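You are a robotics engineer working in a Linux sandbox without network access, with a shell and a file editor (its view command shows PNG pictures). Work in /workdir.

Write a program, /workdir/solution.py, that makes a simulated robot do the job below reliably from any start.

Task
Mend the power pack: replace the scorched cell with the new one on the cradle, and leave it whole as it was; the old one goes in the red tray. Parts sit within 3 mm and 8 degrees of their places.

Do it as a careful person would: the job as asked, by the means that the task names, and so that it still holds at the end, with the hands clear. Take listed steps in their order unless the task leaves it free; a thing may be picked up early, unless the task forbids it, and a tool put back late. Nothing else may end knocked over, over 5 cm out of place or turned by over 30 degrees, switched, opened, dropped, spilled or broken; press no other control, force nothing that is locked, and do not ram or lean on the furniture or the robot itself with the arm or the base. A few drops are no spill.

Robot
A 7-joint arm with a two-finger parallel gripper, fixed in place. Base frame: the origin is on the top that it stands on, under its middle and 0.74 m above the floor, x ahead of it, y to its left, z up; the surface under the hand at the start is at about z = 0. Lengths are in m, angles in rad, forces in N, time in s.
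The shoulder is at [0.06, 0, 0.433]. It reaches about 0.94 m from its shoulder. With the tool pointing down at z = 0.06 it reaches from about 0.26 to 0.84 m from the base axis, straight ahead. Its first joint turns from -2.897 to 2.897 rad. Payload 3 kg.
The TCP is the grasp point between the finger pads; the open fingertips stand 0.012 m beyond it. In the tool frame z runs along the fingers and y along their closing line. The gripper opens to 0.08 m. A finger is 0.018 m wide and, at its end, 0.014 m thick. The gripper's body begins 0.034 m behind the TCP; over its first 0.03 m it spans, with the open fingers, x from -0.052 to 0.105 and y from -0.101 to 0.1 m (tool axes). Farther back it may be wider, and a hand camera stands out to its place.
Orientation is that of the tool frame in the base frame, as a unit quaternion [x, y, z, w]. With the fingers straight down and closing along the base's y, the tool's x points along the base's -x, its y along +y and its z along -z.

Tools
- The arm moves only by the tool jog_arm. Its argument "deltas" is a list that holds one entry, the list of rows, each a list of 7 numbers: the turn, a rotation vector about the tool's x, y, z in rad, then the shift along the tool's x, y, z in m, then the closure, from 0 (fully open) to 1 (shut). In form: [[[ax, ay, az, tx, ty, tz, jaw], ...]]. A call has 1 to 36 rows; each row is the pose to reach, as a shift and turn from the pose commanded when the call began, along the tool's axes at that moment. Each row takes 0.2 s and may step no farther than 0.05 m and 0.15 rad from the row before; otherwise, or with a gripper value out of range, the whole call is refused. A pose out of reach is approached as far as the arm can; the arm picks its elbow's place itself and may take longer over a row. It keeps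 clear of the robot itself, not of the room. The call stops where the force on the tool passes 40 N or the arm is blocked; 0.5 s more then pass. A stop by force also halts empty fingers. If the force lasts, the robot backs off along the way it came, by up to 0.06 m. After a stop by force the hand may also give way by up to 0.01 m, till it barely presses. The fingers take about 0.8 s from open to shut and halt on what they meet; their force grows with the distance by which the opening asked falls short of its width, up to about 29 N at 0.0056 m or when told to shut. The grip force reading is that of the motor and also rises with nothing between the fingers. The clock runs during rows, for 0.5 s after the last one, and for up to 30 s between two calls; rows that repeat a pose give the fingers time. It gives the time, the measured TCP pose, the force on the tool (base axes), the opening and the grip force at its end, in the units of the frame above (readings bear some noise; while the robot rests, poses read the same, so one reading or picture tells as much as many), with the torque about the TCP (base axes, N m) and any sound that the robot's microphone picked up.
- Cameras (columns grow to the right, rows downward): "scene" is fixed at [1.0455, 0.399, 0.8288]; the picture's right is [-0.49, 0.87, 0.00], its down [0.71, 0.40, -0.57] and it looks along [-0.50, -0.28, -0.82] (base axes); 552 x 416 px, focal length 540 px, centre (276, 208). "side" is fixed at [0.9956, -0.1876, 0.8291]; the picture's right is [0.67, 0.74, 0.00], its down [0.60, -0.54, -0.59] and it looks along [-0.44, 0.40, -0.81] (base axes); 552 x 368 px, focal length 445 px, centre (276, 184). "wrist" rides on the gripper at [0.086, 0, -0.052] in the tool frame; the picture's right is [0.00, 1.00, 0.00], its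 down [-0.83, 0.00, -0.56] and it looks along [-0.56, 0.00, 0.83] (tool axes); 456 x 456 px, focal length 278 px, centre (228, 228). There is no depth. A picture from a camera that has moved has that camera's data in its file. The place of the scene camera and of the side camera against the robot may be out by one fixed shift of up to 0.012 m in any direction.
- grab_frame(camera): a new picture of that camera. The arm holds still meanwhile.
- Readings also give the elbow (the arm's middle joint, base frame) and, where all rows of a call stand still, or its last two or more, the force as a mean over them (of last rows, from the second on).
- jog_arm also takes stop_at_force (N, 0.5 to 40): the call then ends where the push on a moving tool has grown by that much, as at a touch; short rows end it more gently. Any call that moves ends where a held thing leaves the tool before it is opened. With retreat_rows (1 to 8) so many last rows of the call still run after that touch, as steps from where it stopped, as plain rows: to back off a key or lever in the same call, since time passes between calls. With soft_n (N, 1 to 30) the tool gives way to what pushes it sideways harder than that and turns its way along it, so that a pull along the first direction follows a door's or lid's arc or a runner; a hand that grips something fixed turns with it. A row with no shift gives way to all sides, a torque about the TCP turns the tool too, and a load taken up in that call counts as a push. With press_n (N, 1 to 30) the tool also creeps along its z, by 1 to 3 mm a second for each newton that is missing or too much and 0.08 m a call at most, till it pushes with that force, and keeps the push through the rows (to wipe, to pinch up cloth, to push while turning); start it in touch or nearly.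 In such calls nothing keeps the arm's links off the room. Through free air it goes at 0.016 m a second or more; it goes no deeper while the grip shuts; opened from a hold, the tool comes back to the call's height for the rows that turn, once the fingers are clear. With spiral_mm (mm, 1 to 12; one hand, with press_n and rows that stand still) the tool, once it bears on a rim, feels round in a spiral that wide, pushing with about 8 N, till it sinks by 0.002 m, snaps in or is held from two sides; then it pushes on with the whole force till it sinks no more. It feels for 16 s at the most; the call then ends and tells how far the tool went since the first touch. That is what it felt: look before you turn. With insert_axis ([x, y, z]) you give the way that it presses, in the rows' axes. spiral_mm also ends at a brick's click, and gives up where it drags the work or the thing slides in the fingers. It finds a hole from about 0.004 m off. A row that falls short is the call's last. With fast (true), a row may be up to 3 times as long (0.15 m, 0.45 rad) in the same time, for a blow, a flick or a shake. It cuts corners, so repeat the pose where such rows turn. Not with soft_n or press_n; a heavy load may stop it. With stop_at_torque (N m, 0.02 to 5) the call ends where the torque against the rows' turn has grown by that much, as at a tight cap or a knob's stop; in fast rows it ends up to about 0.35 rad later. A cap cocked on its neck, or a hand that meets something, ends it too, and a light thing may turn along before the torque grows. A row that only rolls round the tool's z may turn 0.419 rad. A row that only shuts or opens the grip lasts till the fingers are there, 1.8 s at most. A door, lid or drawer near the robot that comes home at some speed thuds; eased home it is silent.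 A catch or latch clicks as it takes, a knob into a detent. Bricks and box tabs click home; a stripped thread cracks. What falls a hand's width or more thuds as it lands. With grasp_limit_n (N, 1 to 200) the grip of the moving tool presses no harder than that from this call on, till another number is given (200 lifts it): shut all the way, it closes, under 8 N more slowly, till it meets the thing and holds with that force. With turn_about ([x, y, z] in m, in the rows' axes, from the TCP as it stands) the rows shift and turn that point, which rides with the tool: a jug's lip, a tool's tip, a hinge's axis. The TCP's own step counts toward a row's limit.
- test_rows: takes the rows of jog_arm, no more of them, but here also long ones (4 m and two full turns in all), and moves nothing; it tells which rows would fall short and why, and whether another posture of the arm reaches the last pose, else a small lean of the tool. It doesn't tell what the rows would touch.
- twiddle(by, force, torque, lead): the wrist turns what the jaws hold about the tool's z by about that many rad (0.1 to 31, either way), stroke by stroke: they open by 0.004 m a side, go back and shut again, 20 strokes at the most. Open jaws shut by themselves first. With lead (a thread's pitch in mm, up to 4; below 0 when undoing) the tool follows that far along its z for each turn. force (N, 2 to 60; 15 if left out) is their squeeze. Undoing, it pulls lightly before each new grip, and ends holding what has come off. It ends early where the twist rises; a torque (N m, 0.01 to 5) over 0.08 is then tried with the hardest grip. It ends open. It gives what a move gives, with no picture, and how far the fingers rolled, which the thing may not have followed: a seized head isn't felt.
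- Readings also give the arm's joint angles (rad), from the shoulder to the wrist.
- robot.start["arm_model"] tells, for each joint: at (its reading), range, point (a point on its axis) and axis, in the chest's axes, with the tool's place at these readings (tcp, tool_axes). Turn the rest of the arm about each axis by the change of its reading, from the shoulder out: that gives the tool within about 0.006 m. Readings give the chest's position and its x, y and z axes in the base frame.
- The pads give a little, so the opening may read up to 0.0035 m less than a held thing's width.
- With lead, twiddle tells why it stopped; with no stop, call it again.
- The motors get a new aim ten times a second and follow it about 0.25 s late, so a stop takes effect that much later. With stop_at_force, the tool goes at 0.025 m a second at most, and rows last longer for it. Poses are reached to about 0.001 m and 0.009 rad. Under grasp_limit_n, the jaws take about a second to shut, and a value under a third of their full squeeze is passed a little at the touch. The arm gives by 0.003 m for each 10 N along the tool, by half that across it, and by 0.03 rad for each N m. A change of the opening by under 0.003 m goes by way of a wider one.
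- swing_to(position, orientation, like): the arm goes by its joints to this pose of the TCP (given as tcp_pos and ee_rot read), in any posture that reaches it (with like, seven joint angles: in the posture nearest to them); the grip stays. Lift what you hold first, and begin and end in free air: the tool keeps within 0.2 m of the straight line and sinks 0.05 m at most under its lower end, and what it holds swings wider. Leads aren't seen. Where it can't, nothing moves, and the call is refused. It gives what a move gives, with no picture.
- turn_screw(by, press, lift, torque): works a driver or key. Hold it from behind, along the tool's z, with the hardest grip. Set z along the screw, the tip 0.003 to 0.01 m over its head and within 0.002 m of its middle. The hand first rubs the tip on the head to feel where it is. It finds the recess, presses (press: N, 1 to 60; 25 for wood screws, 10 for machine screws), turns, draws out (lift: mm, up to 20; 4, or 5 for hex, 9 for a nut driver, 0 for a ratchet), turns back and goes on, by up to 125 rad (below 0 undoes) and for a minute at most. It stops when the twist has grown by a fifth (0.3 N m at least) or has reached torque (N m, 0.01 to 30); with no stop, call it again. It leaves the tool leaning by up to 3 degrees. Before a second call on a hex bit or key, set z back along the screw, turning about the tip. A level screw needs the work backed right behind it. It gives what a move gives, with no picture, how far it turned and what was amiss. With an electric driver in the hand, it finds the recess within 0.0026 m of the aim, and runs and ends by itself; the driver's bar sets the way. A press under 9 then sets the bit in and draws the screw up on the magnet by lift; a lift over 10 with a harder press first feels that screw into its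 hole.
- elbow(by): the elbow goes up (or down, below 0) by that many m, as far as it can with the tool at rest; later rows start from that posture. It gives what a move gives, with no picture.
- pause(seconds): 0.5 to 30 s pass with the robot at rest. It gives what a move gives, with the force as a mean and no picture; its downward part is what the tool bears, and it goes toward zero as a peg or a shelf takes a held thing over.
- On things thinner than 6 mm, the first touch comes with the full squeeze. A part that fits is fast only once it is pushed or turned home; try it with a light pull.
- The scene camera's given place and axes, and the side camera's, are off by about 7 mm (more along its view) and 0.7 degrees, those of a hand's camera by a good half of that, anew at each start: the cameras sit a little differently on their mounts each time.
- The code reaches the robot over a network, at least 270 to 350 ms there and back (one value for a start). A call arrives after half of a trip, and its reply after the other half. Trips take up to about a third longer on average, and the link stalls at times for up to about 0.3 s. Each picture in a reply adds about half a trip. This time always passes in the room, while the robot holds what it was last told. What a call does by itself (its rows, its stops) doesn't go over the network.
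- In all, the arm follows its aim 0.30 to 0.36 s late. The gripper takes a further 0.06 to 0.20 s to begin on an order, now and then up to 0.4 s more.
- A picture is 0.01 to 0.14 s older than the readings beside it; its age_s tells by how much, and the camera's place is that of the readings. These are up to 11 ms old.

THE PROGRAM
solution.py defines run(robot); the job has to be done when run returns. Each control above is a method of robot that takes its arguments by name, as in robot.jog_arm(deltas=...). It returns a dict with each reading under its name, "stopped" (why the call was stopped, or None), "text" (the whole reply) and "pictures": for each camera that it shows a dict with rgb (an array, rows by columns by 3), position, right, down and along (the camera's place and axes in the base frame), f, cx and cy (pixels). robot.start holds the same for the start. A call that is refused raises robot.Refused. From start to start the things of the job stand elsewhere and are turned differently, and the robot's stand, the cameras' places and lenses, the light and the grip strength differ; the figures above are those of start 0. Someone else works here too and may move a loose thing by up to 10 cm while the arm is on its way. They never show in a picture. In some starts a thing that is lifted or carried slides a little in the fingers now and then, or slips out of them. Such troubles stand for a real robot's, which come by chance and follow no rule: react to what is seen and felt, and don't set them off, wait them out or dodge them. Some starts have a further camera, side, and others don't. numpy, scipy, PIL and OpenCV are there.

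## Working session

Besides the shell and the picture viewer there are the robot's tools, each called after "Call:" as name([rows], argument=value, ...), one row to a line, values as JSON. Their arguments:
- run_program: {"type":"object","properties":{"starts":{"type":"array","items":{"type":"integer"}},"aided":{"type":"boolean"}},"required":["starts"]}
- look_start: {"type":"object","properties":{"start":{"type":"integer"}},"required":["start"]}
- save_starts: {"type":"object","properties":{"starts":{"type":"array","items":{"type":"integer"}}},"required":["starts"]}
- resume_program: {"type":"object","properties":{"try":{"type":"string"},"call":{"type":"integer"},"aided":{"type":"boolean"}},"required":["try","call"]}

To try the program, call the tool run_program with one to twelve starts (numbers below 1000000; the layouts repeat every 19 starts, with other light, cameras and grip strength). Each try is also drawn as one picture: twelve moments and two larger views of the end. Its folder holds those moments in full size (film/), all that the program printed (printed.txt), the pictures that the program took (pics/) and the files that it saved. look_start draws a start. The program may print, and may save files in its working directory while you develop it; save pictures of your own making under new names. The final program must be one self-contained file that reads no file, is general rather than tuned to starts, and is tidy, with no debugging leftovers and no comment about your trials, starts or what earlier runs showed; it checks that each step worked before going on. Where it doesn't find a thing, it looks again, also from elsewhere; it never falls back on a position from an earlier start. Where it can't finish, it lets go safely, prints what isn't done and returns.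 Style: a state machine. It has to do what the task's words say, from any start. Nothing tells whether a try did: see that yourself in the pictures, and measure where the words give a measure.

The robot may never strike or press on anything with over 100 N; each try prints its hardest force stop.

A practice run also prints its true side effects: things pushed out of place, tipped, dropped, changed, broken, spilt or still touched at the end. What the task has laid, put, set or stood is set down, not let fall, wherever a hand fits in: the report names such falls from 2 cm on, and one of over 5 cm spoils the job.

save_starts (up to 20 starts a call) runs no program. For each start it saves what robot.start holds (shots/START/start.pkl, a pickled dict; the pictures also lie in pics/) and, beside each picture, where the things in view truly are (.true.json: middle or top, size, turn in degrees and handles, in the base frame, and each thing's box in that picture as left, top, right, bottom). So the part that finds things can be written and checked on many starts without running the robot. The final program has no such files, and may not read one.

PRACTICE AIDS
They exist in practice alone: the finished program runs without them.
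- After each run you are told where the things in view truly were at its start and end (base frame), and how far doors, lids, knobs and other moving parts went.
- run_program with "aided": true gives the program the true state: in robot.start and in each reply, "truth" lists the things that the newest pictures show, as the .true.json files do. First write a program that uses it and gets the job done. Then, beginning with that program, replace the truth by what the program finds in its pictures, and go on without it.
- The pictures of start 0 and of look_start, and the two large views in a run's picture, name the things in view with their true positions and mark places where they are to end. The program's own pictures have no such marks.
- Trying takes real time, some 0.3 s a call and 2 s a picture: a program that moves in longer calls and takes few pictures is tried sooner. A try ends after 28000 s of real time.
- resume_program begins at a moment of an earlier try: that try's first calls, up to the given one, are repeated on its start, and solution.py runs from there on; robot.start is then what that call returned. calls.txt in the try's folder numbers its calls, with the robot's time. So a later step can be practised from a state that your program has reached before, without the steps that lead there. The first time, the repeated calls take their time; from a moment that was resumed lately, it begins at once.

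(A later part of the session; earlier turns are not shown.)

```bash
cd /workdir; cat src/a_head.py src/b_models.py src/c_vision.py
```

```text
"""Mend the power pack: open it, swap the scorched cell for the new one, and close it again.

The hand camera finds each part by fitting a wire model of it to the edges in the pictures, on the
table and again between the fingers. A state machine works through a list of moves (part, goal).

Poses are 4 x 4 matrices. A part's frame has its origin in the part's middle, x along the pack and z
up; a cell's x points to its red end. The pack's frame lies on the table under the pack's middle.
"""
import contextlib
import itertools
import math
from collections import namedtuple

import cv2
import numpy as np
from numpy.linalg import inv, norm
from scipy.spatial.transform import Rotation


# ---------------------------------------------------------------------------------------- geometry

def pose(x=0.0, y=0.0, z=0.0, roll=0.0, pitch=0.0, yaw=0.0):
    """A shift, and a turn given as a rotation vector."""
    matrix = np.eye(4)
    matrix[:3, :3] = cv2.Rodrigues(np.array([roll, pitch, yaw], float))[0]
    matrix[:3, 3] = x, y, z
    return matrix


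def vector(matrix):
    """The six numbers that pose() makes this matrix from."""
    return np.r_[matrix[:3, 3], Rotation.from_matrix(matrix[:3, :3]).as_rotvec()]


def apply(matrix, points):
    return np.asarray(points) @ matrix[:3, :3].T + matrix[:3, 3]


def raised(matrix, by):
    return pose(z=by) @ matrix


def at_height(matrix, z):
    return raised(matrix, z - matrix[2, 3])


def heading(matrix):
    """The direction of a frame's x axis on the table."""
    return math.atan2(matrix[1, 0], matrix[0, 0])


def level(matrix):
    """The upright frame with the same place and heading."""
    return pose(*matrix[:3, 3], yaw=heading(matrix))


def wrap(angle):
    return (angle + math.pi) % (2 * math.pi) - math.pi


def blend(start, end, share):
    """The pose that lies this share of the straight way from start to end."""
    return start @ pose(*share * vector(inv(start) @ end))


def corners(low, high):
    return np.array(list(itertools.product(*zip(low, high))))


def lattice(low, high, step):
    """Points that fill a box, its faces included."""
    spans = [np.linspace(a, b, math.ceil((b - a) / step) + 1) for a, b in zip(low, high)]
    return np.stack(np.meshgrid(*spans, indexing='ij'), -1).reshape(-1, 3)


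def ramp(value, zero, one):
    return np.clip((value - zero) / (one - zero), 0, 1)


X_AXIS = np.array([1.0, 0, 0])
DOWN = pose(roll=math.pi)       # the tool in the frame of an upright part that it holds
HALF_TURN = pose(yaw=math.pi)


# ------------------------------------------------------------------------------------- wire models

# How much a pixel looks like a material, from its log brightness and its log red-to-blue and
# green-to-magenta ratios, all three less those of the table.
MATERIALS = {
    'table': lambda light, warm, green: (ramp(warm, -0.075, -0.045) * ramp(warm, 0.22, 0.15)
                                         * ramp(abs(green), 0.07, 0.04) * ramp(light, -1.4, -1.1)),
    'black': lambda light, warm, green: (ramp(light, -0.55, -0.9) * ramp(abs(warm + 0.2), 0.4, 0.25)
                                         * ramp(abs(green), 0.25, 0.15)),
    'steel': lambda light, warm, green: (ramp(warm, -0.05, -0.12) * ramp(warm, -0.4, -0.3)
                                         * ramp(light, -1.1, -0.7) * ramp(abs(green), 0.2, 0.1)),
    'cream': lambda light, warm, green: (ramp(warm, -0.03, -0.08) * ramp(warm, -0.21, -0.16)
                                         * ramp(light, -0.8, -0.4)),
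    'blue': lambda light, warm, green: ramp(warm, -0.45, -0.7) * ramp(green, -0.25, -0.15),
    'green': lambda light, warm, green: ramp(green, 0.12, 0.3),
    'purple': lambda light, warm, green: ramp(green, -0.14, -0.24) * ramp(warm, 0.0, -0.2),
    'red': lambda light, warm, green: ramp(green, -0.15, -0.28) * ramp(warm, 0.2, 0.45),
    'any': lambda light, warm, green: np.ones_like(light),
}

Box = namedtuple('Box', 'low high material')
EDGE = np.dtype([('point', 'f8', 3), ('span', 'f8', 3), ('faces', 'f8', (2, 3)), ('crease', '?'),
                 ('material', 'U6')])


def box(x, y, z, material='any'):
    """A box from its ranges in mm; a single number is a half width about zero."""
    ranges = np.array([(-r, r) if np.isscalar(r) else sorted(r) for r in (x, y, z)]) / 1000
    return Box(ranges[:, 0], ranges[:, 1], material)


def box_edges(solid, others):
    """Samples on a box's edges, but not where another box of the same material goes on flush."""
    unit, edges = np.eye(3), []
    for axis, sides in itertools.product(range(3), itertools.product((-1, 1), repeat=2)):
        faces = [side * unit[(axis + 1 + i) % 3] for i, side in enumerate(sides)]
        corner = np.where(faces[0] + faces[1] > 0, solid.high, solid.low)
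        length = solid.high[axis] - solid.low[axis]
        count = int(min(length / 0.0025, 12 + length / 0.008))
        for step in range(count):
            point = corner + unit[axis] * length * (0.05 + 0.9 * (step + 0.5) / count)
            beside = point + 1e-4 * np.outer((1, -1), faces[0] - faces[1])
            if not any(((beside > o.low) & (beside < o.high)).all(1).any()
                       for o in others if o.material == solid.material):
                edges.append((point, unit[axis] * length / count, faces, solid.material != 'black',
                              solid.material))
    return edges


def outward(angle):
    return np.array([0, math.cos(angle), math.sin(angle)])


def rod_edges(start, end, radius, material):
    """Samples on the outline of a rod along x, from sizes in mm."""
    half = math.pi / 24
    return [((x * X_AXIS + radius * outward(angle)) / 1000, 0.003 * X_AXIS,
             (outward(angle - half), outward(angle + half)), False, material)
            for angle in np.arange(24) * 2 * half
            for x in np.linspace(start + 2, end - 2, round((end - start) / 3.3))]


def ring_edges(x, radius, kind):
    """Samples on a circle round x, from sizes in mm: a rod's rounded end, a band on it, or a disc."""
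    edges, cap = [], math.copysign(1, x) * X_AXIS
    for angle in np.arange(24) * math.pi / 12:
        out = outward(angle)
        faces = {'end': (out, cap), 'band': (out, out), 'disc': (cap, cap)}[kind]
        edges.append(((x * X_AXIS + radius * out) / 1000, radius * math.pi / 12000 * np.cross(X_AXIS, out),
                      faces, kind != 'end', 'any'))
    return edges


def placed(frame, edges):
    turn = frame[:3, :3].T
    return [(apply(frame, point), span @ turn, np.array(faces) @ turn, *rest)
            for point, span, faces, *rest in edges]


class Shape:
    """Edge samples to look for in a picture, and the boxes that hide what lies behind them."""

    def __init__(self, boxes, edges=(), cores=()):
        self.boxes = [*boxes, *cores]
        self.edges = np.array([e for b in boxes for e in box_edges(b, boxes)] + list(edges), EDGE)
        self.low = self.edges['point'].min(0)
        self.high = self.edges['point'].max(0)
        self.hull = list(boxes) or [Box(self.low, self.high, 'any')]
        self.corners = corners(self.low, self.high)


def hidden(eye, points, boxes):
    """Which points a box hides from the eye."""
    result = np.zeros(len(points), bool)
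    ray = points - eye + 1e-12
    for solid in boxes:
        first, second = (solid.low + 2e-4 - eye) / ray, (solid.high - 2e-4 - eye) / ray
        enter, leave = np.minimum(first, second).max(1), np.maximum(first, second).min(1)
        result |= (enter < leave) & (enter < 1) & (leave > 0)
    return result


def finger_boxes(opening):
    """The fingers in the tool's frame."""
    half = opening * 500
    return [b for side in (-1, 1) for b in (
        box(11, (side * (half + 0.5), side * (half + 18)), (-13, 13)),
        box(11, (side * (half + 7), side * (half + 30)), (-28, -4)),
        box(17, (side * (half + 3), side * (half + 36)), (-50, -24)))]


def cell_shape(wrapper):
    rings = ((-32.7, 9.4, 'end'), (30.9, 9.4, 'end'), (20, 9.4, 'band'), (30.5, 9.4, 'band'),
             (-33.2, 7, 'disc'), (32.4, 4.1, 'disc'))
    return Shape([], rod_edges(-32, 20, 9.4, wrapper) + rod_edges(20, 30.5, 9.4, 'red')
                 + [edge for ring in rings for edge in ring_edges(*ring)], cores=[box((-32, 30), 6.3, 6.3)])


def board_boxes(floor):
    """The green board with its connector, chips and solder pads, lying at this height in mm."""
    top = floor + 1.8
    return [box(55, 8, (floor, top), 'green'), box(13, 7, (top, floor + 10), 'black'),
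            *[box((end * near, end * far), half, (top, top + height), material)
              for end in (-1, 1) for near, far, half, height, material in (
                  (22, 30, 4, 1.2, 'black'), (37.2, 43.2, 4, 1.2, 'black'), (47.6, 53.6, 5, 0.5, 'any'))]]


HOLDER_BOXES = [box(185, 37.5, (0, 12), 'steel'), box(166, 24, (12, 15), 'black'),
                box((160, 180), 15, (15, 20), 'blue'), box((-160, -180), 15, (15, 20), 'blue')]
SCREW_HEADS = [edge for x in (-0.172, 0.172)
               for edge in placed(pose(x, pitch=-math.pi / 2), ring_edges(24.5, 5, 'disc'))]
HOLDER = Shape(HOLDER_BOXES, SCREW_HEADS)
CLOSED_PACK = Shape(HOLDER_BOXES + [box(151, 20, (15, 49), 'black')], SCREW_HEADS)
COVER = Shape([box(151, 20, 17, 'black')])
CLIP = Shape([box(9, 14.5, (10.3, 11.5), 'steel'), box(9, (13.3, 14.5), (-11.5, 10.3), 'steel'),
              box(9, (-13.3, -14.5), (-11.5, 10.3), 'steel')])
BARE_RETAINER = Shape([box(147, 12.25, 4.5, 'cream')] + [
    box((end * 56, end * 58), (side * 3, side * 10.5), (4.5, 8)) for end in (-1, 1) for side in (-1, 1)])
RETAINER = Shape(BARE_RETAINER.boxes + board_boxes(4.5))
BOARD = Shape(board_boxes(-5))
BAYS = Shape([box(149, 10, (15, 33))])
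TRAY = Shape([box(70, 60, (0, 22), 'red')])
NEW_CELL, OLD_CELL = cell_shape('purple'), cell_shape('any')


# ------------------------------------------------------------------------------------------ vision

RANDOM = np.random.default_rng(0)
HAND_CAMERA = pose(0.0864, 0, -0.052, pitch=-0.5973) @ pose(yaw=math.pi / 2)    # in the tool's frame


class Camera:
    """What is learnt about a camera: how it sits on its mount, and the table's colour in it."""

    def __init__(self):
        self.mount = np.eye(4)
        self.table = None

    def table_tone(self, tone, relearn):
        """The table is the warmest of the common pale colours; its brightness drifts with exposure."""
        pixels = tone[::3, ::3].reshape(-1, 3)
        pixels = pixels[pixels[:, 0] > 4.1]
        if relearn or self.table is None:
            pale = pixels[abs(pixels[:, 2] - 0.05) < 0.07]
            tints = np.arange(-0.2, 0.6, 0.01)
            counts = (abs(pale[:, 1, None] - tints) < 0.025).sum(0)
            tint = max(t for i, t in enumerate(tints)
                       if counts[i] >= max(counts[max(0, i - 5):i + 6].max(), 0.25 * counts.max()))
            near = pale[abs(pale[:, 1] - tint) < 0.03]
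            self.table = np.median(near, 0) if len(near) else np.array([4.9, 0.2, 0.05])
        near = pixels[(abs(pixels[:, 1:] - self.table[1:]) < 0.04).all(1)]
        if len(near) > 1000:
            self.table[0] = np.median(near[:, 0])
        return self.table


class View:
    """One picture. With an opening it is the hand camera's, and the fingers hide a part of it."""

    def __init__(self, picture, camera, opening=None, relearn=False):
        self.camera, self.opening = camera, opening
        self.given = pose(*picture['position'])
        axes = np.c_[picture['right'], picture['down'], picture['along']]
        self.given[:3, :3] = Rotation.from_matrix(axes).as_matrix()
        self.tool = self.given @ inv(HAND_CAMERA)
        self.focal, self.centre = picture['f'], np.array([picture['cx'], picture['cy']]) - 0.5
        rgb = cv2.GaussianBlur(np.asarray(picture['rgb'], 'f4'), (0, 0), 0.7)
        opponents = np.array([[1 / 3, 1, -0.5], [1 / 3, 0, 1], [1 / 3, -1, -0.5]], 'f4')
        self.contrast = rgb @ opponents * np.float32([1, 1.5, 1.5])
        tone = np.log(rgb + 6) @ opponents
        self.tone = (tone - camera.table_tone(tone, relearn)).astype('f4')
        self.size = np.array(rgb.shape[1::-1])
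        self.likenesses = {}

    @property
    def eye(self):
        return self.given @ self.camera.mount

    def likeness(self, material):
        if material not in self.likenesses:
            self.likenesses[material] = MATERIALS[material](*cv2.split(self.tone))
        return self.likenesses[material]

    def project(self, points, eye=None):
        local = apply(inv(self.eye if eye is None else eye), points)
        return local[..., :2] / np.maximum(local[..., 2:], 1e-4) * self.focal + self.centre

    def shows(self, points):
        """Which points lie in the picture and not behind a finger."""
        pixels = self.project(points)
        inside = ((pixels > 3) & (pixels < self.size - 4)).all(1)
        if self.opening is not None:
            to_tool = inv(self.tool)
            inside[inside] = ~hidden((to_tool @ self.eye)[:3, 3], apply(to_tool, points[inside]),
                                     finger_boxes(self.opening))
        return inside

    def read(self, image, points):
        """An image's values at points in the room; NaN where the picture doesn't show them."""
        column, row = np.clip(self.project(points).round(), 0, self.size - 1).astype(int).T
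        return np.where(self.shows(points), image[row, column], np.nan)


def sample(image, pixels):
    flat = pixels.reshape(len(pixels), -1, 2).astype('f4')
    values = cv2.remap(image, flat, None, cv2.INTER_LINEAR, borderMode=cv2.BORDER_REPLICATE)
    return values.reshape(pixels.shape[:-1] + image.shape[2:])


def visible_edges(view, shape, place, blockers):
    eye = (inv(place) @ view.eye)[:3, 3]
    rays = eye - shape.edges['point']
    facing = np.einsum('nfk,nk->nf', shape.edges['faces'], rays) > 0
    edges = shape.edges[(facing[:, 0] != facing[:, 1]) | (facing.all(1) & shape.edges['crease'])]
    points = apply(place, edges['point'])
    clear = view.shows(points) & ~hidden(eye, edges['point'], shape.boxes)
    for other, where in blockers:
        to_other = inv(where)
        clear &= ~hidden((to_other @ view.eye)[:3, 3], apply(to_other, points), other.boxes)
    return edges[clear]


def edge_candidates(view, edges, pixels, normals, reach, keep=8):
    """The strongest steps of colour on lines across the edges: their offsets and weights."""
    offsets = np.arange(-reach - 1.5, reach + 1.6, 0.5)
    lines = pixels[:, None] + offsets[:, None] * normals[:, None]
    sideways = np.linspace(-2, 2, 5)[:, None] * (normals[:, ::-1] * (1, -1))[:, None]
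    profile = sample(view.contrast, lines[:, :, None] + sideways[:, None]).mean(2)
    step = norm(profile[:, 4:] - profile[:, :-4], axis=2)
    before, middle, after = step[:, :-2], step[:, 1:-1], step[:, 2:]
    strength = middle / (profile[:, 3:-3, 0] + 40)
    weights = ramp(strength, 0.02, 0.06) * strength / (strength + 0.06)
    weights *= (middle > before) & (middle >= after)
    for material in np.unique(edges['material']):
        rows = edges['material'] == material
        inward = lines[rows, 3:-3] - 2 * normals[rows, None]
        weights[rows] *= 0.35 + 0.65 * sample(view.likeness(material), inward)
    peaks = offsets[3:-3] + 0.25 * (before - after) / np.minimum(before - 2 * middle + after, -1e-6)
    best = np.argsort(-weights, 1)[:, :keep]
    return np.take_along_axis(peaks, best, 1), np.take_along_axis(weights, best, 1)


def best_offset(slopes, peaks, weights, shares):
    """Anneal a swarm of corrections towards the one that lays the most samples on edges."""
    swarm = RANDOM.uniform(-1, 1, (5000, slopes.shape[1])).astype('f4')
    swarm[0] = 0
    travel = norm(slopes, axis=1)
    reach = math.ceil(abs(peaks[weights > 0]).max(initial=0)) + 4
    offsets = np.arange(-reach, reach + 0.1, 0.5, dtype='f4')
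    for scale in (1 / 8, 1 / 14, 1 / 24, 1 / 40):
        slack = np.maximum(travel * scale, 1.0)[:, None, None]
        fits = (weights[:, None] * np.exp(-0.5 * ((offsets[:, None] - peaks[:, None]) / slack) ** 2))
        fits = (fits.max(2) * shares[:, None]).astype('f4')
        columns = np.clip(swarm @ slopes.T.astype('f4') * 2 + 2 * reach + 0.5, 0, 4 * reach).astype(int)
        scores = fits[np.arange(len(fits)), columns].sum(1) - 0.3 * (swarm ** 2).sum(1)
        elite = swarm[np.argsort(-scores)[:40]]
        kin = np.repeat(elite, 40, 0) + RANDOM.normal(0, 1.2 * scale, (1600, slopes.shape[1]))
        kin[np.arange(0, 1600, 4), RANDOM.integers(0, slopes.shape[1], 400)] = RANDOM.uniform(-1, 1, 400)
        swarm = np.vstack([elite, kin]).astype('f4')
    return elite[0].astype(float)


Fit = namedtuple('Fit', 'pose support mount')


def align(views, shape, guess, spread, blockers=(), axes=None):
    """Move a shape from the guess until its edges lie on those in the views.

    spread limits the shift and turn along the axes (the shape's own if none are given); six more
    numbers free the camera's mount as well. support is the share of the edges that were found.
    """
    spread = np.r_[spread, np.zeros(12 - len(spread))]
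    basis = np.diag(spread)[spread > 0]
    axes = guess if axes is None else axes
    state, support = np.zeros(len(basis)), 0.0

    def arrange(values):
        shift = values @ basis
        return axes @ pose(*shift[:6]) @ inv(axes) @ guess, pose(*shift[6:])

    for wide in (True, False, False):
        place, mount = arrange(state)
        nudged = [arrange(state + 0.01 * unit) for unit in np.eye(len(basis))]
        found = []
        for view in views:
            edges = visible_edges(view, shape, place, blockers)
            if not len(edges):
                continue

            def draw(points, where=place, seat=mount):
                return view.project(apply(where, points), view.eye @ seat)

            pixels = draw(edges['point'])
            spans = (draw(edges['point'] + 0.01 * edges['span']) - pixels) * 100
            lengths = norm(spans, axis=1) + 1e-9
            normals = spans[:, ::-1] * (1, -1) / lengths[:, None]
            outward = draw(edges['point'] + 1e-4 * edges['faces'].sum(1)) - pixels
            normals[(outward * normals).sum(1) < 0] *= -1
            slopes = np.column_stack([((draw(edges['point'], *other) - pixels) * normals).sum(1) * 100
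                                      for other in nudged])
            reach = int(np.clip(1.2 * norm(slopes, axis=1).max(), 5, 70)) if wide else 5
            found.append((slopes, *edge_candidates(view, edges, pixels, normals, reach),
                          np.minimum(lengths / 6, 1)))
        if sum(len(f[0]) for f in found) < 10:
            return Fit(guess, 0.0, np.eye(4))
        slopes, peaks, weights, shares = (np.concatenate(column) for column in zip(*found))
        step = best_offset(slopes, peaks, weights, shares) if wide else np.zeros(len(basis))
        rows = np.arange(len(peaks))
        for slack in (2.0, 1.5, 1.0, 1.0, 1.0):
            pull = weights * np.exp(-0.5 * ((peaks - (slopes @ step)[:, None]) / slack) ** 2)
            match = pull.argmax(1)
            weighted = slopes.T * pull[rows, match] * shares
            step = np.linalg.solve(weighted @ slopes + np.eye(len(step)),
                                   weighted @ peaks[rows, match] - state)
        state = state + step
        support = shares @ ramp(pull[rows, match], 0.1, 0.4) / shares.sum()
    place, mount = arrange(state)
    return Fit(place, support, mount)


class Ground:
    """A square map of the table, about a frame's origin and along its axes."""

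    def __init__(self, frame, reach, step):
        self.frame, self.step = at_height(level(frame), 0), step
        self.half = round(reach / step)
        ticks = np.arange(-self.half, self.half + 1) * step
        self.shape = len(ticks), len(ticks)
        x, y = np.meshgrid(ticks, ticks)
        self.points = apply(self.frame, np.c_[x.ravel(), y.ravel(), np.zeros(x.size)])

    def evidence(self, views, material, height):
        """How much each place at this height looks like the material, on average over the views."""
        layers = np.array([v.read(v.likeness(material), self.points + (0, 0, height)) for v in views])
        return (np.nansum(layers, 0) / np.maximum(np.isfinite(layers).sum(0), 1)).reshape(self.shape)

    def covered(self, views):
        """How surely each place is hidden by something in all the views that show it."""
        layers = np.array([v.read(1 - v.likeness('table'), self.points + (0, 0, 0.003)) for v in views])
        return np.nan_to_num(np.fmin.reduce(layers) * (np.isfinite(layers).sum(0) > 1)).reshape(self.shape)

    def cells(self, points):
        cells = apply(inv(self.frame), points)[:, :2] / self.step + self.half
        return np.clip(cells.round(), 0, 2 * self.half).astype(int).T

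    def lookup(self, layer, points):
        column, row = self.cells(points)
        return layer[row, column]

    def rectangles(self, inside, outside, size, gap, count=1):
        """The best (score, pose) of rectangles filled with one map and ringed, past a gap, by another."""
        def sums(image, length, width):
            kernel = tuple(2 * round(side / self.step / 2) + 1 for side in (length, width))
            return cv2.boxFilter(image, -1, kernel, normalize=False), kernel[0] * kernel[1]

        length, width = size
        rim = 2 * gap + max(0.016, 3 * self.step)
        best, turns = np.zeros(self.shape, 'f4'), np.zeros(self.shape)
        for turn in np.arange(0, 180, np.clip(30 * width / length, 3, 15)):
            rotate = cv2.getRotationMatrix2D((self.half, self.half), turn, 1)
            core, area = sums(cv2.warpAffine(inside.astype('f4'), rotate, self.shape), length, width)
            around = cv2.warpAffine(outside.astype('f4'), rotate, self.shape)
            inner, inner_area = sums(around, length + 2 * gap, width + 2 * gap)
            outer, outer_area = sums(around, length + rim, width + rim)
            score = core / area * (outer - inner) / (outer_area - inner_area)
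            score = cv2.warpAffine(score, cv2.invertAffineTransform(rotate), self.shape)
            turns[score > best] = math.radians(turn)
            best = np.maximum(best, score)
        results = []
        for _ in range(count):
            row, column = np.unravel_index(best.argmax(), self.shape)
            spot = pose((column - self.half) * self.step, (row - self.half) * self.step,
                        yaw=turns[row, column])
            results.append((float(best[row, column]), self.frame @ spot))
            cv2.circle(best, (int(column), int(row)), round(max(width, length / 3) / self.step), 0, -1)
        return results
```

```bash
cd /workdir; cat src/d_arm.py src/e_bench.py
```

```text
# --------------------------------------------------------------------------------------------- arm

SHOULDER = np.array([0.06, 0.0])
FULL_OPENING = 0.08


class Trouble(Exception):
    """Something is not where, or not as, it was believed to be."""


class Failure(Exception):
    """The job cannot be finished."""


def radius(place):
    return norm(place[:2, 3] - SHOULDER)


def azimuth(place):
    return math.atan2(*(place[:2, 3] - SHOULDER)[::-1])


def tilt(matrix):
    """The angle between a frame's z axis and the vertical, up or down."""
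    return math.acos(min(abs(matrix[2, 2]), 1))


def split(tool):
    """A tool pose as place, lean, and the heading that the last joint reaches without wrapping round."""
    hinge = np.cross((0, 0, -1), tool[:3, 2])
    lean = hinge / max(norm(hinge), 1e-9) * math.acos(np.clip(-tool[2, 2], -1, 1))
    middle = azimuth(tool) + 1.25 * math.pi
    return np.r_[tool[:3, 3], lean[:2], middle + wrap(heading(pose(0, 0, 0, *-lean) @ tool) - middle)]


def join(values):
    return pose(*values[:5]) @ pose(yaw=values[5]) @ DOWN


def wrist_allows(tool):
    """Whether the hand may be turned so. Near the base, a wide turn would roll the forearm over."""
    turn = split(tool)[5] - azimuth(tool) - 1.25 * math.pi
    return -2.76 < turn < np.interp(radius(tool), (0.3, 0.5), (0.6, 2.76))


def slack(tool):
    """How far the elbow and the wrist stand from their limits, in metres at the hand."""
    lean = math.asin(tool[:2, 2] @ (tool[:2, 3] - SHOULDER) / radius(tool))
    out = radius(tool) - 0.207 * math.sin(lean) - 0.088 * math.cos(lean)
    down = 0.433 - tool[2, 3] + 0.207 * tool[2, 2] + 0.088 * math.sin(lean)
    span = math.hypot(out, down)
    forearm = math.atan2(out, down) - math.acos(min((span ** 2 + 0.0476) / (0.786 * span), 1)) - 0.212
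    return min(span - 0.212, 0.714 - span, 0.2 * (forearm - lean + 0.576), out)


def within_reach(tool):
    """The pose itself, or the nearest one farther out or in that the arm reaches."""
    away = np.array([math.cos(azimuth(tool)), math.sin(azimuth(tool))])
    shifted = (pose(*shift * away) @ tool for shift in sorted(np.arange(-40, 41) * 0.005, key=abs))
    return next((place for place in shifted if slack(place) > 0), tool)


def line(start, end, step=0.04):
    """Tool poses in short steps from start, which is left out, to end."""
    first, last = split(start), split(end)
    count = math.ceil(max(norm((last - first)[:3]) / step, norm((last - first)[3:]) / 0.13, 1))
    return [join(values) for values in np.linspace(first, last, count + 1)[1:]]


def hand_points(opening):
    """Points on the underside of the hand, its camera and its fingers, in the tool's frame."""
    half = opening / 2
    solids = [((-0.035, -0.09, -0.034), (0.035, 0.09, -0.034)),
              ((-0.052, -0.101, -0.043), (0.052, 0.101, -0.043)),
              ((0.04, -0.05, -0.034), (0.105, 0.05, -0.034)),
              ((-0.06, -0.06, -0.16), (0.06, 0.06, -0.16)),
              ((-0.011, half + 0.03, -0.012), (0.011, half + 0.03, -0.012)),
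              ((-0.009, half, 0.012), (0.009, half + 0.014, 0.012))]
    points = np.vstack([lattice(low, high, 0.012) for low, high in solids])
    return np.unique(np.vstack([points, points * (1, -1, 1)]), axis=0)


class Arm:
    """The robot's calls in terms of tool poses, all in the frame that the hand camera reports."""

    def __init__(self, robot):
        self.robot, self.camera = robot, Camera()
        self.offsets = []           # the camera's account of the tool's place less the readings'
        self.sounds = ''
        self.stopped = None         # why the last run was stopped, if it was
        self.opening = FULL_OPENING if robot.start['width'] > 0.075 else robot.start['width']
        self.note(robot.start)
        self.aim = self.tool
        self.first_view = self.view(robot.start['pictures']['wrist'])

    def note(self, reply):
        self.reading, self.width = np.array(reply['tcp_pos']), reply['width']
        self.tool = pose(*self.reading + (np.mean(self.offsets, 0) if self.offsets else 0))
        self.tool[:3, :3] = Rotation.from_quat(reply['ee_rot']).as_matrix()
        self.rolled_over = abs(reply['joint angles'][4]) > 1.8
        self.sounds += str(reply.get('heard') or '')

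    def view(self, picture, relearn=False):
        view = View(picture, self.camera, self.width, relearn)
        self.offsets.append(view.tool[:3, 3] - self.reading)
        self.tool = view.tool
        return view

    def look(self, relearn=False):
        return self.view(self.robot.grab_frame(camera='wrist')['pictures']['wrist'], relearn)

    def rows(self, path):
        closure = 1 - self.opening / FULL_OPENING
        steps = [vector(inv(self.aim) @ place).tolist() for place in path]
        return [[step[3:] + step[:3] + [closure] for step in steps]]

    def follow(self, path, **options):
        """Run through the poses. True if the run ended early."""
        for first in range(0, len(path), 20):
            part = line(self.aim, path[first], 0.045) + path[first + 1:first + 20]
            reply = self.robot.jog_arm(deltas=self.rows(part), **options)
            self.note(reply)
            self.stopped, miss = reply['stopped'], vector(inv(part[-1]) @ self.tool)
            miss = max(norm(miss[:3]), 0.13 * norm(miss[3:]))
            self.aim = self.tool if self.stopped or miss > 0.004 else blend(part[-1], self.tool, 0.3)
            if 'left the tool' in (self.stopped or ''):
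                raise Trouble('the part left the fingers')
            if self.stopped or miss > 0.025:
                return True
        return False

    def travel(self, path, roughly=False):
        """Run through free air, and come to rest at the last pose, or roughly: as near as the arm gets."""
        if self.follow(path + path[-1:]) and (self.stopped or not roughly):
            raise Trouble('the arm did not get through')

    def rise(self, by):
        self.follow(line(self.aim, within_reach(raised(self.aim, by)), 0.02))

    def unroll(self, over):
        """Swing back into the starting posture, high over a free place."""
        self.rise(0.36 - self.aim[2, 3])
        goal = pose(*over[:2], 0.36, yaw=azimuth(pose(*over)) + math.pi) @ DOWN
        self.follow(line(self.aim, goal))
        self.note(self.robot.swing_to(position=goal[:3, 3].tolist(), like=self.robot.start['joint angles'],
                                      orientation=Rotation.from_matrix(goal[:3, :3]).as_quat().tolist()))
        self.aim = self.tool

    def feel(self, goal, force, step=0.01):
        """Go slowly and straight towards the goal. True if it met something on the way."""
        return self.follow(line(self.aim, goal, step), stop_at_force=force)

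    def settle(self, goal, within, tries=4):
        """Close in on a nearby pose until the tool is within so many metres of it, and square."""
        for _ in range(tries):
            miss = vector(inv(goal) @ self.tool)
            if abs(miss * (1, 1, 0.3, 0.03, 0.06, 0.12)).max() < within or self.feel(goal, 8):
                break

    def set_fingers(self, opening, **options):
        self.opening = opening
        self.follow([self.aim] * 3, **options)

    def reaches(self, *goals):
        """Whether the arm gets to these poses, one after the other."""
        if not all(wrist_allows(goal) and slack(goal) > 0 for goal in goals):
            return False
        if all(slack(goal) > 0.015 and radius(goal) > 0.33 and tilt(goal) < 0.35 for goal in goals):
            return True
        way = [within_reach(tool) for tool in line(self.aim, raised(goals[0], 0.05), 0.2)]
        try:
            reply = self.robot.test_rows(deltas=self.rows([*way[len(way) // 2::4], *goals]))
        except self.robot.Refused:
            return False
        return not reply.get('would fall short')


# ------------------------------------------------------------------------------------------- bench

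class Thing:
    """Something on the bench, and where it was last seen."""

    def __init__(self, name, shape, place=None):
        self.name, self.shape, self.place = name, shape, place


# How each kind of part is handled. It is gripped across its y, where the fingers read its width, with
# the TCP over its middle by rise. faces are the ways in which it can lie, the best first. It goes
# into its seat in stages, pausing at the given heights.
Kind = namedtuple('Kind', 'name shape material width rise faces stages snaps')
UPRIGHT, ON_END, UPSIDE_DOWN = np.eye(4), pose(pitch=-math.pi / 2), pose(pitch=math.pi)
BAR_FACES = (UPRIGHT, pose(roll=math.pi / 2), DOWN)
CLIP_FACES = (UPRIGHT, ON_END, ON_END @ pose(yaw=math.pi / 2), UPSIDE_DOWN)
KINDS = {kind.name: kind for kind in (
    Kind('cover', COVER, 'black', 0.0396, 0.006, BAR_FACES, (0.007,), True),
    Kind('clip', CLIP, 'steel', 0.0285, 0.0075, CLIP_FACES, (0.024, 0.012, 0.006), True),
    Kind('board', BOARD, 'green', 0.0155, 0.0075, BAR_FACES, (0.007,), False),
    Kind('retainer', RETAINER, 'cream', 0.0233, 0.0083, BAR_FACES, (0.009,), False),
    Kind('new cell', NEW_CELL, 'purple', 0.0174, 0.0075, (UPRIGHT,), (0.02,), False),
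    Kind('scorched cell', OLD_CELL, 'red', 0.0174, 0.0075, (UPRIGHT,), (), False))}
ROOM = 0.018                # how much wider than a part the fingers open
LEANS = (-0.42, 0.85)       # how far the hand can pitch with its fingertips on the table


class Part(Thing):
    """A thing that the hand moves. seat is its pose in the pack, spot its first choice on the table."""

    def __init__(self, name, seat, spot, at='seat'):
        self.kind = KINDS[name]
        super().__init__(name, self.kind.shape, seat)
        self.seat, self.spot = seat, spot
        self.at = at                # 'seat', 'aside', 'tray', or None if it is in no proper place
        self.face = UPRIGHT         # the way in which it lies
        self.held = None            # its pose in the tool's frame while it is held
        self.leads = []             # places to look at if it is not known just how it lies
        self.is_cell, self.is_bar = name.endswith('cell'), self.kind.faces is BAR_FACES

    def points(self):
        return lattice(self.shape.low, self.shape.high, 0.012)

    def extent(self, lying):
        """The low and the high corner of the room that it takes up when it is turned this way."""
        turned = apply(lying, self.shape.corners)
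        return turned.min(0), turned.max(0)

    def span(self, face):
        """What the fingers read when they hold it across the y of this face."""
        return self.kind.width if abs(face[1, 1]) > 0.5 else np.ptp(self.extent(face), 0)[1] - 0.0004

    @property
    def width(self):
        return self.span(self.face)

    def laying(self, held):
        """The best face that the hand can lay it on with this hold: its rank, and the turn to let go in.

        The turn may fall short of the face by as much as the part will then topple by itself.
        """
        for rank, face in enumerate(self.kind.faces):
            for variant in (face, HALF_TURN @ face @ HALF_TURN):
                up = held[:3, :3] @ variant[2, :3]
                needed = math.atan2(up[0], -up[2])
                pitch = np.clip(needed, *LEANS)
                if math.hypot(needed - pitch, up[1]) < 0.45:
                    turn = DOWN @ pose(pitch=pitch) @ pose(0, 0, 0, *vector(held)[3:])
                    return rank, pose(yaw=-heading(turn @ inv(variant))) @ turn
        return len(self.kind.faces), DOWN @ pose(0, 0, 0, *vector(held)[3:])

    def tipping(self, place):
        """How a fingertip on its upper left edge rolls a bar over: the tool's way, and the bar's new pose."""
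        frame = at_height(level(place), 0)
        middle = np.vstack([corners(b.low, b.high) for b in self.shape.hull if b.low[0] < 0 < b.high[0]])
        _, edge, top = apply(inv(frame) @ place, middle).max(0)
        lap = 0.003 + 0.125 * top
        way = [(edge - lap + (top + 0.001) * math.sin(angle), top * math.cos(angle) + 0.002 * math.sin(angle))
               for angle in np.linspace(0, 1.3, 16)]
        way += [(way[-1][0] + clear, way[-1][1]) for clear in (0.003, 0.006, 0.01, 0.016)]
        hinge = frame @ pose(0, edge)
        return ([frame @ pose(0, y - self.kind.width / 2 - ROOM / 2, z + 0.012) @ DOWN for y, z in way],
                hinge @ pose(roll=-math.pi / 2) @ inv(hinge) @ place)


class Bench:
    """The pack's surroundings: where the table is bare, and what the hand has to keep clear of."""

    def __init__(self, pack, views):
        self.pack, self.things = pack, []
        self.ground = ground = Ground(pack, 0.6, 0.01)
        self.bare = ground.evidence(views, 'table', 0) > 0.5
        strip = lattice((-0.2, 0.1, 0), (0.1, 0.3, 0), 0.01)
        room = {side: ground.lookup(self.bare, apply(pack, strip * (1, side, 1))).mean()
                for side in (-1, 1)}
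        self.side = max(room, key=room.get)
        self.tall = self.carve(views)
        free_side = self.side * apply(inv(pack), ground.points)[:, 1] > -0.06
        under_arm = norm(ground.points[:, :2] - SHOULDER, axis=1) < 0.22
        self.tall[(free_side | under_arm).reshape(ground.shape)] = 0

    def carve(self, views):
        """Bounds on the height of things: the air is free where a view sees the table through it."""
        heights = np.full(len(self.ground.points), 0.3, 'f4')
        for view in views:
            flat = sum(view.likeness(material) for material in ('table', 'red', 'blue', 'purple'))
            flat = cv2.erode(cv2.medianBlur(flat, 5), np.ones((3, 3)))
            for height in np.arange(0, 0.3, 0.01):
                free = view.read(flat, self.ground.points + (0, 0, height)) > 0.6
                heights[free] = np.minimum(heights[free], height)
        return cv2.morphologyEx(heights.reshape(self.ground.shape), cv2.MORPH_CLOSE, np.ones((3, 3)))

    def admit(self, tool, opening):
        """Take note that the hand has room at this pose."""
        points = apply(tool, hand_points(opening))
        column, row = self.ground.cells(points)
        bounds = np.full(self.tall.shape, 1, 'f4')
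        np.minimum.at(bounds, (row, column), np.maximum(points[:, 2] - 0.007, 0))
        self.tall = np.minimum(self.tall, cv2.erode(bounds, np.ones((3, 3))))

    def tops(self, points, margin, skip=()):
        """The height of whatever stands within a margin of each point."""
        tops = self.ground.lookup(self.tall, points).astype(float)
        for thing in self.things:
            if thing in skip or thing.place is None:
                continue
            upright = at_height(level(thing.place), 0)
            local = apply(inv(upright), points)[:, :2]
            for solid in thing.shape.hull:
                box_corners = apply(inv(upright) @ thing.place, corners(solid.low, solid.high))
                low, high = box_corners.min(0), box_corners.max(0)
                over = ((local > low[:2] - margin) & (local < high[:2] + margin)).all(1)
                tops[over] = np.maximum(tops[over], high[2])
        return tops

    def depths(self, tools, body, margin, skip=(), floor=0.0):
        """How far points that ride with the tool reach into things, at each of the tool's poses."""
        points = np.vstack([apply(tool, body) for tool in tools])
        tops = self.tops(points, margin, skip)
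        depths = np.where(tops > max(floor, 0), tops, floor) - points[:, 2]
        return depths.reshape(len(tools), -1).max(1)

    def lifts(self, tools, opening, load=None):
        """How much higher each tool pose has to be for the hand and its load to pass freely."""
        body = hand_points(opening)
        if load:
            body = np.vstack([body, apply(load.held, load.points())])
        return np.maximum(self.depths(tools, body, 0.012, [load], 0.014) + 0.006, 0)

    def cleared(self, tool, opening, load=None):
        """The nearest pose over this one that is free and in reach."""
        for _ in range(2):
            tool = within_reach(raised(tool, self.lifts([tool], opening, load)[0]))
        return tool

    def aside(self, tool, x):
        """The tool moved, without turning, to this x on the pack's free side."""
        moved = tool.copy()
        moved[:2, 3] = apply(self.pack, (x, self.side * 0.06, 0))[:2]
        return moved

    def route(self, start, goal, opening, load=None):
        """The lowest free way, direct or by the free side, that rises and sinks only once."""
        here, there = (apply(inv(self.pack), end[:3, 3])[0] for end in (start, goal))
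        turn = [self.aside(start, there), self.aside(goal, there)]
        ways = []
        for detour in ([], turn, [self.aside(start, here), *turn]):
            if not all(wrist_allows(stop) and slack(stop) > 0 for stop in detour):
                continue
            stops = [start, *detour, goal]
            path = [start] + [within_reach(tool) for leg in zip(stops, stops[1:])
                              for tool in line(*leg, 0.02 if load else 0.04)]
            needs = np.array([tool[2, 3] for tool in path]) + self.lifts(path, opening, load)
            needs = np.max([needs, np.r_[needs[1:], 0], np.r_[0, needs[:-1]]], 0)
            heights = np.minimum(np.maximum.accumulate(needs), np.maximum.accumulate(needs[::-1])[::-1])
            ways.append((heights.max() + 0.001 * len(path), [*map(at_height, path, heights)]))
        path = min(ways, key=lambda way: way[0])[1]
        stops = [start, *map(within_reach, [path[0], *path, path[-1]]), goal]
        return [tool for leg in zip(stops, stops[1:]) for tool in line(*leg, 0.045)]

    def is_free(self, part, place, margin):
        """Whether the table is bare under a part at this place, and for a margin round it."""
        frame = at_height(level(place @ inv(part.face)), 0)
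        outline = apply(inv(frame) @ place, part.shape.corners)[:, :2]
        points = apply(frame, lattice((*outline.min(0) - margin, 0), (*outline.max(0) + margin, 0), 0.01))
        return self.ground.lookup(self.bare, points).mean() > 0.97 and not self.tops(points, 0, [part]).any()

    def spots(self, part, lying, shun):
        """Poses on the free side for a part turned this way: the best first, those that crowd a place last."""
        low, high = part.extent(lying)
        shunned = apply(inv(self.pack), shun[:3, 3])[:2] * (1, self.side)
        for x, y, _ in sorted(lattice((-0.24, 0.06, 0), (0.16, 0.3, 0), 0.01), key=lambda point: (
                (abs(point[:2] - shunned) < high[:2] + 0.065).all(), norm(point[:2] - part.spot))):
            yield self.pack @ pose(x, self.side * y, -low[2]) @ lying
```

```bash
cd /workdir; sed -n 1,310p src/f_job.py
```

```text
# --------------------------------------------------------------------------------------------- job

BAY_PLACES = (-0.1065, -0.0355, 0.0355, 0.1065)
POCKET = pose(z=0.0095)     # the board's place on the retainer
MOST_STATES, MOST_SETBACKS = 400, 25
FOUND = 0.55            # the share of a part's edges that a picture has to show where it is expected
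RECOGNISED = 0.66       # the same where it is not

Grip = namedtuple('Grip', 'cost face opening tool')


def overhead(place, height, turn=0.0, back=0.0):
    """A tool pose that has the camera look down on a place from the robot's side, turned by so much."""
    spot = pose(*place[:2, 3], height, yaw=azimuth(place) + math.pi + turn) @ pose(back)
    return within_reach(spot @ DOWN @ pose(pitch=0.3) @ pose(*-HAND_CAMERA[:3, 3]))


def apart(shape, first, second):
    """The farthest that a corner of a shape moves from one pose to another."""
    return norm(apply(first, shape.corners) - apply(second, shape.corners), axis=1).max()


def share_of(views, material, points):
    """How much these points in the room look like a material."""
    values = np.concatenate([view.read(view.likeness(material), points) for view in views])
    return np.nansum(values) / max(np.isfinite(values).sum(), 1)


def red_end_first(views, place):
    """A cell's pose, turned end for end if its red band lies behind."""
    band = lattice((0.023, -0.003, 0.008), (0.029, 0.003, 0.008), 0.002)
    return max((place, place @ HALF_TURN), key=lambda way: share_of(views, 'red', apply(way, band)))


def squared(held):
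    """The pose that a thing takes between flat pads: centred, and with its y along their closing line."""
    across = held[:3, 1] * np.sign(held[1, 1])
    result = pose(0, 0, 0, *np.cross(across, (0, 1, 0))) @ held
    result[:3, 3] = held[:3, 3] * (1, 0, 1)
    return result


class Job:
    """The state machine. Each state is a method that returns the next state."""

    def __init__(self, robot):
        self.robot, self.arm = robot, Arm(robot)
        self.bench = self.part = self.goal = None
        self.plan, self.failed_grips = [], []
        self.setbacks = self.misses = self.searches = 0

    def run(self):
        state = self.survey
        for _ in range(MOST_STATES):
            try:
                state = state()
            except (Trouble, self.robot.Refused) as trouble:
                print(f'Setback: {trouble}.')
                self.setbacks += 1
                state = self.recover if self.setbacks < MOST_SETBACKS else self.give_up
            except Failure as failure:
                print(f'Stopping: {failure}.')
                state = self.give_up
            if state in (None, self.give_up):
                break
        if state:
            self.give_up()

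    # ---- helpers

    def load(self):
        return self.part if self.part and self.part.held is not None else None

    def go(self, goal, roughly=False):
        """Take the hand, and its load, to the goal or as near over it as is free."""
        arm, bench, load = self.arm, self.bench, self.load()
        if arm.rolled_over:
            arm.unroll(apply(bench.pack, (0, bench.side * 0.2, 0)))
        arm.travel(bench.route(arm.aim, bench.cleared(goal, arm.opening, load), arm.opening, load), roughly)

    def look_from(self, tool):
        self.go(tool, roughly=True)
        return self.arm.look()

    def look_round(self, place, height):
        """Three views of a place, from different sides."""
        if not self.load():
            self.arm.opening = FULL_OPENING
        return [self.look_from(overhead(place, height, turn, 0.45 * height)) for turn in (0.8, -0.3, -1.4)]

    def look_over(self, part, grip):
        """A view from just over a grip that shows the part's near end well."""
        self.arm.opening = FULL_OPENING
        return self.look_from(raised(grip, 0.07) @ pose(max(part.shape.high[0] - 0.06, 0)))

    def blockers(self, part):
        return [(thing.shape, thing.place) for thing in self.bench.things
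                if thing not in (part, self.bays, self.tray) and thing.place is not None]

    def twins(self, part):
        """Where the other things of the part's shape lie."""
        others = [other.place for other, _ in self.plan if other is not part and other.place is not None
                  and (other.kind is part.kind or other.is_cell and part.is_cell)]
        if part.is_cell:
            bays = [self.bench.pack @ pose(x, 0, 0.024) for x in BAY_PLACES]
            others += [bay for bay in bays if norm((bay - part.seat)[:3, 3]) > 0.01]
        return others

    def in_twin(self, part, points):
        """Which points lie in another thing of the part's shape."""
        inside = np.zeros(len(points), bool)
        for twin in self.twins(part):
            inside |= (abs(apply(inv(twin), points)) < part.shape.high + 0.004).all(1)
        return inside

    def in_tray(self, place):
        return (abs(apply(inv(self.tray.place), place[:3, 3])) < (0.065, 0.055, 0.018)).all()

    def ahead(self, part):
        """The heading of a part's seat in the pack: none or half a turn."""
        return math.pi * (part.seat[:3, 0] @ self.bench.pack[:3, 0] < 0)

    def grips(self, part):
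        """The ways to grip a part, from the most natural to the most awkward."""
        faces = [part.face, pose(yaw=math.pi / 2) @ part.face] if part in self.clips else [part.face]
        for face, turn, pitch in itertools.product(faces, (0, math.pi), (0, -0.15, 0.15, -0.3, 0.3, 0.5, *LEANS)):
            frame, (low, high) = part.place @ inv(face), part.extent(face)
            rise = part.kind.rise + 0.003 * abs(pitch) if face[2, 2] > 0.5 else max(low[2] + 0.016, high[2] - 0.011)
            lean = pose(yaw=turn) @ DOWN @ pose(pitch=pitch)
            cost = (3 * abs(pitch) + 8 * part.laying(inv(lean) @ face)[0] + 0.2 * (turn != self.ahead(part))
                    + 4 * (face is not part.face and face[2, 2] > 0.5))
            for shift, roll, room in itertools.product(
                    np.array([0, -1, 1, -2, 2]) * min(high[0] / 4, 0.012),
                    (0, -0.15, 0.15) if part.is_cell else (0,), (ROOM, 0.008)):
                yield Grip(cost + 25 * abs(shift) + 2 * abs(roll) + (room < 0.01), face, part.span(face) + room,
                           frame @ pose(shift, 0, rise, roll=roll) @ lean)

    def choose_grip(self, part):
        """The best grip that has room and is in reach; None if other things leave no room for one."""
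        bench, grips = self.bench, []
        for opening, group in itertools.groupby(sorted(self.grips(part), key=lambda grip: grip.opening),
                                                lambda grip: grip.opening):
            group = list(group)
            tools, hand = [grip.tool for grip in group], hand_points(opening)
            doubts = np.maximum(bench.depths(tools, hand, 0, bench.things), 0) * (part.at != 'seat')
            depths = bench.depths(tools, hand, 0.002, [part, self.bays]) * (part.at != 'seat')
            for grip, doubt, depth in zip(group, doubts, depths):
                failures = sum(norm(grip.tool - failed) < 0.004 for failed in self.failed_grips)
                if depth < doubt + 0.001:
                    grips.append(grip._replace(cost=grip.cost + 100 * min(doubt, 0.05) + 2 * failures))
        for grip in sorted(grips, key=lambda grip: grip.cost):
            if self.arm.reaches(raised(grip.tool, 0.025), grip.tool):
                return grip
        return None

    def has_room(self, part, spot):
        """Whether the hand can let go of its part at this spot, and then grip it again or tip it over."""
        places, tools = [spot], [spot @ inv(part.held)]
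        if spot[2, 2] > 0.5:
            tools.append(spot @ pose(z=part.kind.rise, yaw=self.ahead(part)) @ DOWN)
        elif part.is_bar:
            way, tipped = part.tipping(spot)
            places, tools = [spot, tipped], [*tools, way[0], way[-1]]
        hand = hand_points(max(part.width, part.kind.width) + ROOM)
        return (all(map(wrist_allows, tools)) and all(self.bench.is_free(part, place, 0.012) for place in places)
                and self.bench.depths(tools, hand, 0.006, [part], -1).max() < 0)

    def table_spot(self, part):
        """A free pose on the table for the held part that the arm reaches, away from the new cell."""
        lying, shun = part.laying(part.held)[1], self.bench.pack if part is self.new else self.new.place
        for turn in self.ahead(part) + np.array([0, -0.5, 0.5, 1]) * math.pi:
            spots = (spot for spot in self.bench.spots(part, pose(yaw=turn) @ lying, shun)
                     if self.has_room(part, spot))
            for spot in itertools.islice(spots, 0, 120, 8):
                tool = spot @ inv(part.held)
                if self.arm.reaches(raised(tool, 0.03), tool):
                    return spot
        raise Failure(f'there is no room on the table for the {part.name}')

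    def tray_spot(self, part):
        """A pose in the tray for the held cell that the arm reaches."""
        inward = pose(*self.tray.place[:3, 3], yaw=azimuth(self.tray.place) + math.pi)
        ahead = HALF_TURN if part.held[0, 0] < 0 else UPRIGHT
        for shift, lean in ((0, 0), (0.012, 0), (0.022, 0), (0.02, 0.15), (0.02, 0.3), (0.02, 0.5)):
            spot = inward @ pose(shift, 0, 0.013 + 0.03 * lean, pitch=lean) @ ahead
            tool = spot @ inv(part.held)
            if self.arm.reaches(raised(tool, 0.03), raised(tool, -0.006)):
                return spot
        raise Failure('the tray is out of reach')

    def find_tray(self, views, around):
        ground = Ground(around, 0.5, 0.004)
        score, place = ground.rectangles(ground.evidence(views, 'red', 0.015),
                                         ground.evidence(views, 'table', 0), (0.14, 0.12), 0.01)[0]
        if score > 0.25:
            self.tray.place = place

    def check_hold(self):
        """See how the part sits between the fingers."""
        arm, part = self.arm, self.part
        view = arm.look()
        if abs(arm.width - part.width) > 0.003:
            raise Trouble(f'the {part.name} is not in the fingers')
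        along = 0.006 if part is not self.cover else 0      # the cover's ends are out of sight
        fit = align([view], part.shape, arm.tool @ part.held, (along, 0.0005, 0.01, 0.003, 0.2, 0.003),
                    self.blockers(part), arm.tool @ pose(*part.held[:3, 3]))
        if fit.support > FOUND:
            part.held = inv(arm.tool) @ fit.pose
        part.place = arm.tool @ part.held
        return view

    def check_board(self, views):
        """See whether the board still rides in its pocket on the retainer."""
        board, retainer = self.board, self.retainer
        pocket = retainer.place @ POCKET
        if board.place is None:
            fit = align(views, BOARD, pocket, (0.004, 0.003, 0.001, 0, 0, 0.04))
            if fit.support < FOUND or apart(BOARD, fit.pose, pocket) > 0.003:
                board.place, board.at, board.leads = pocket, None, [pocket]
        retainer.shape = RETAINER if board.place is None else BARE_RETAINER

    def let_go(self):
        arm, part = self.arm, self.part
        part.place, part.held = arm.tool @ part.held, None
        arm.set_fingers(part.width + ROOM)
        arm.rise(0.04)

    # ---- states

    def survey(self):
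        """Find the pack, and map the table round it from above."""
        arm = self.arm
        views = [View(picture, Camera()) for name, picture in self.robot.start['pictures'].items()
                 if name != 'wrist']
        ground = Ground(pose(*SHOULDER), 0.8, 0.005)
        seen = views + [arm.first_view]
        pack = ground.rectangles(ground.evidence(seen, 'black', 0.035), ground.evidence(seen, 'table', 0),
                                 (0.31, 0.045), 0.035)[0][1]
        if pack[:2, 0] @ (SHOULDER - pack[:2, 3]) < 0:
            pack = pack @ HALF_TURN
        arm.opening = FULL_OPENING
        arm.travel(line(arm.aim, at_height(arm.aim, 0.39)))
        above = []
        for x, y in ((0.15, -0.17), (-0.05, -0.17), (-0.05, 0.24), (0.15, 0.22)):
            arm.travel(line(arm.aim, overhead(pack @ pose(x, y), 0.47)))
            above.append(arm.look(relearn=not above))
        fit = align(above, CLOSED_PACK, pack, (0.03, 0.03, 0, 0, 0, 0.07))
        self.bench = Bench(fit.pose, above + views)
        self.overview = above
        return self.calibrate

    def calibrate(self):
        """Learn the pack's exact pose and the hand camera's seat on its mount from close views."""
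        camera, bench = self.arm.camera, self.bench
        across = bench.side * 1.3
        views = [self.look_from(bench.pack @ pose(x, bench.side * y, z, yaw=turn) @ DOWN)
                 for x, y, z, turn in ((0.05, 0, 0.25, 0), (0.08, 0.03, 0.15, across),
                                       (-0.1, 0.03, 0.15, across), (-0.17, 0, 0.11, 0), (0.105, 0, 0.11, 0))]
        fits = []
        for depth in (0, -0.008, 0.008):
            fit, camera.mount = Fit(bench.pack, 0, None), pose(z=depth)
            for shift, turn in ((0.008, 0.015), (0.002, 0.005)):
                fit = align(views, CLOSED_PACK, fit.pose, (shift, shift, 0, 0, 0, turn, *[shift] * 3, *[turn] * 3))
                camera.mount = camera.mount @ fit.mount
            fits.append(fit._replace(mount=camera.mount))
        bench.pack, support, camera.mount = max(fits, key=lambda fit: fit.support)
        if support < RECOGNISED:
            raise Trouble('the pack is not where it seemed to be')
        return self.take_stock

    def take_stock(self):
        """List the parts and their goals, and find the new cell and the tray."""
        bench, pack = self.bench, self.bench.pack
        self.old, self.new = Part('scorched cell', None, (-0.2, 0.1)), Part('new cell', None, (-0.2, 0.1), 'aside')
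        self.retainer = Part('retainer', pack @ pose(z=0.0315), (-0.01, 0.082))
        self.board = Part('board', self.retainer.seat @ POCKET, (-0.2, 0.16))
        self.clips = [Part('clip', pack @ pose(x, 0, 0.0265), (x / 2, 0.14)) for x in (0.1065, -0.1065)]
        self.cover = Part('cover', pack @ pose(z=0.032), (-0.02, 0.22))
        self.board.place = None         # it rides on the retainer, whose shape includes it
        self.plan = [(self.old, 'tray')]
        self.plan += [(part, 'seat') for part in (self.new, self.retainer, self.board, *self.clips, self.cover)]
        self.bays, self.tray = Thing('cells', BAYS, pack), Thing('tray', TRAY)
        bench.things = [Thing('holder', HOLDER, pack), self.bays, self.tray, *(part for part, _ in self.plan)]
        self.find_tray(self.overview, pack)
        if self.tray.place is None:
            raise Trouble('the tray is nowhere to be seen')
        ground = Ground(pack, 0.5, 0.004)
        spots = ground.rectangles(ground.evidence(self.overview, 'purple', 0.012),
                                  ground.evidence(self.overview, 'table', 0), (0.052, 0.014), 0.016, 2)
        self.new.leads = [raised(spot, 0.009) for _, spot in spots]
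        self.new.place = self.new.leads[0]
        return self.next_step

    def next_step(self):
        """Take up the first part that is not at its goal, after all that belongs over it is out of the way."""
        waiting = [index for index, (part, goal) in enumerate(self.plan) if part.at != goal]
        if not waiting:
            return self.finish
        over = [part for part, _ in self.plan[waiting[0] + 1:]
                if part.at != 'aside' and part.place is not None]
        self.part, self.goal = (over[-1], 'aside') if over else self.plan[waiting[0]]
        self.searches = 0
        if self.part.seat is None:
            return self.inspect_cells if self.part is self.old else self.read_polarity
        return self.identify if self.part.leads else self.locate

    def inspect_cells(self):
        """The scorched cell is the one that has lost its purple."""
```

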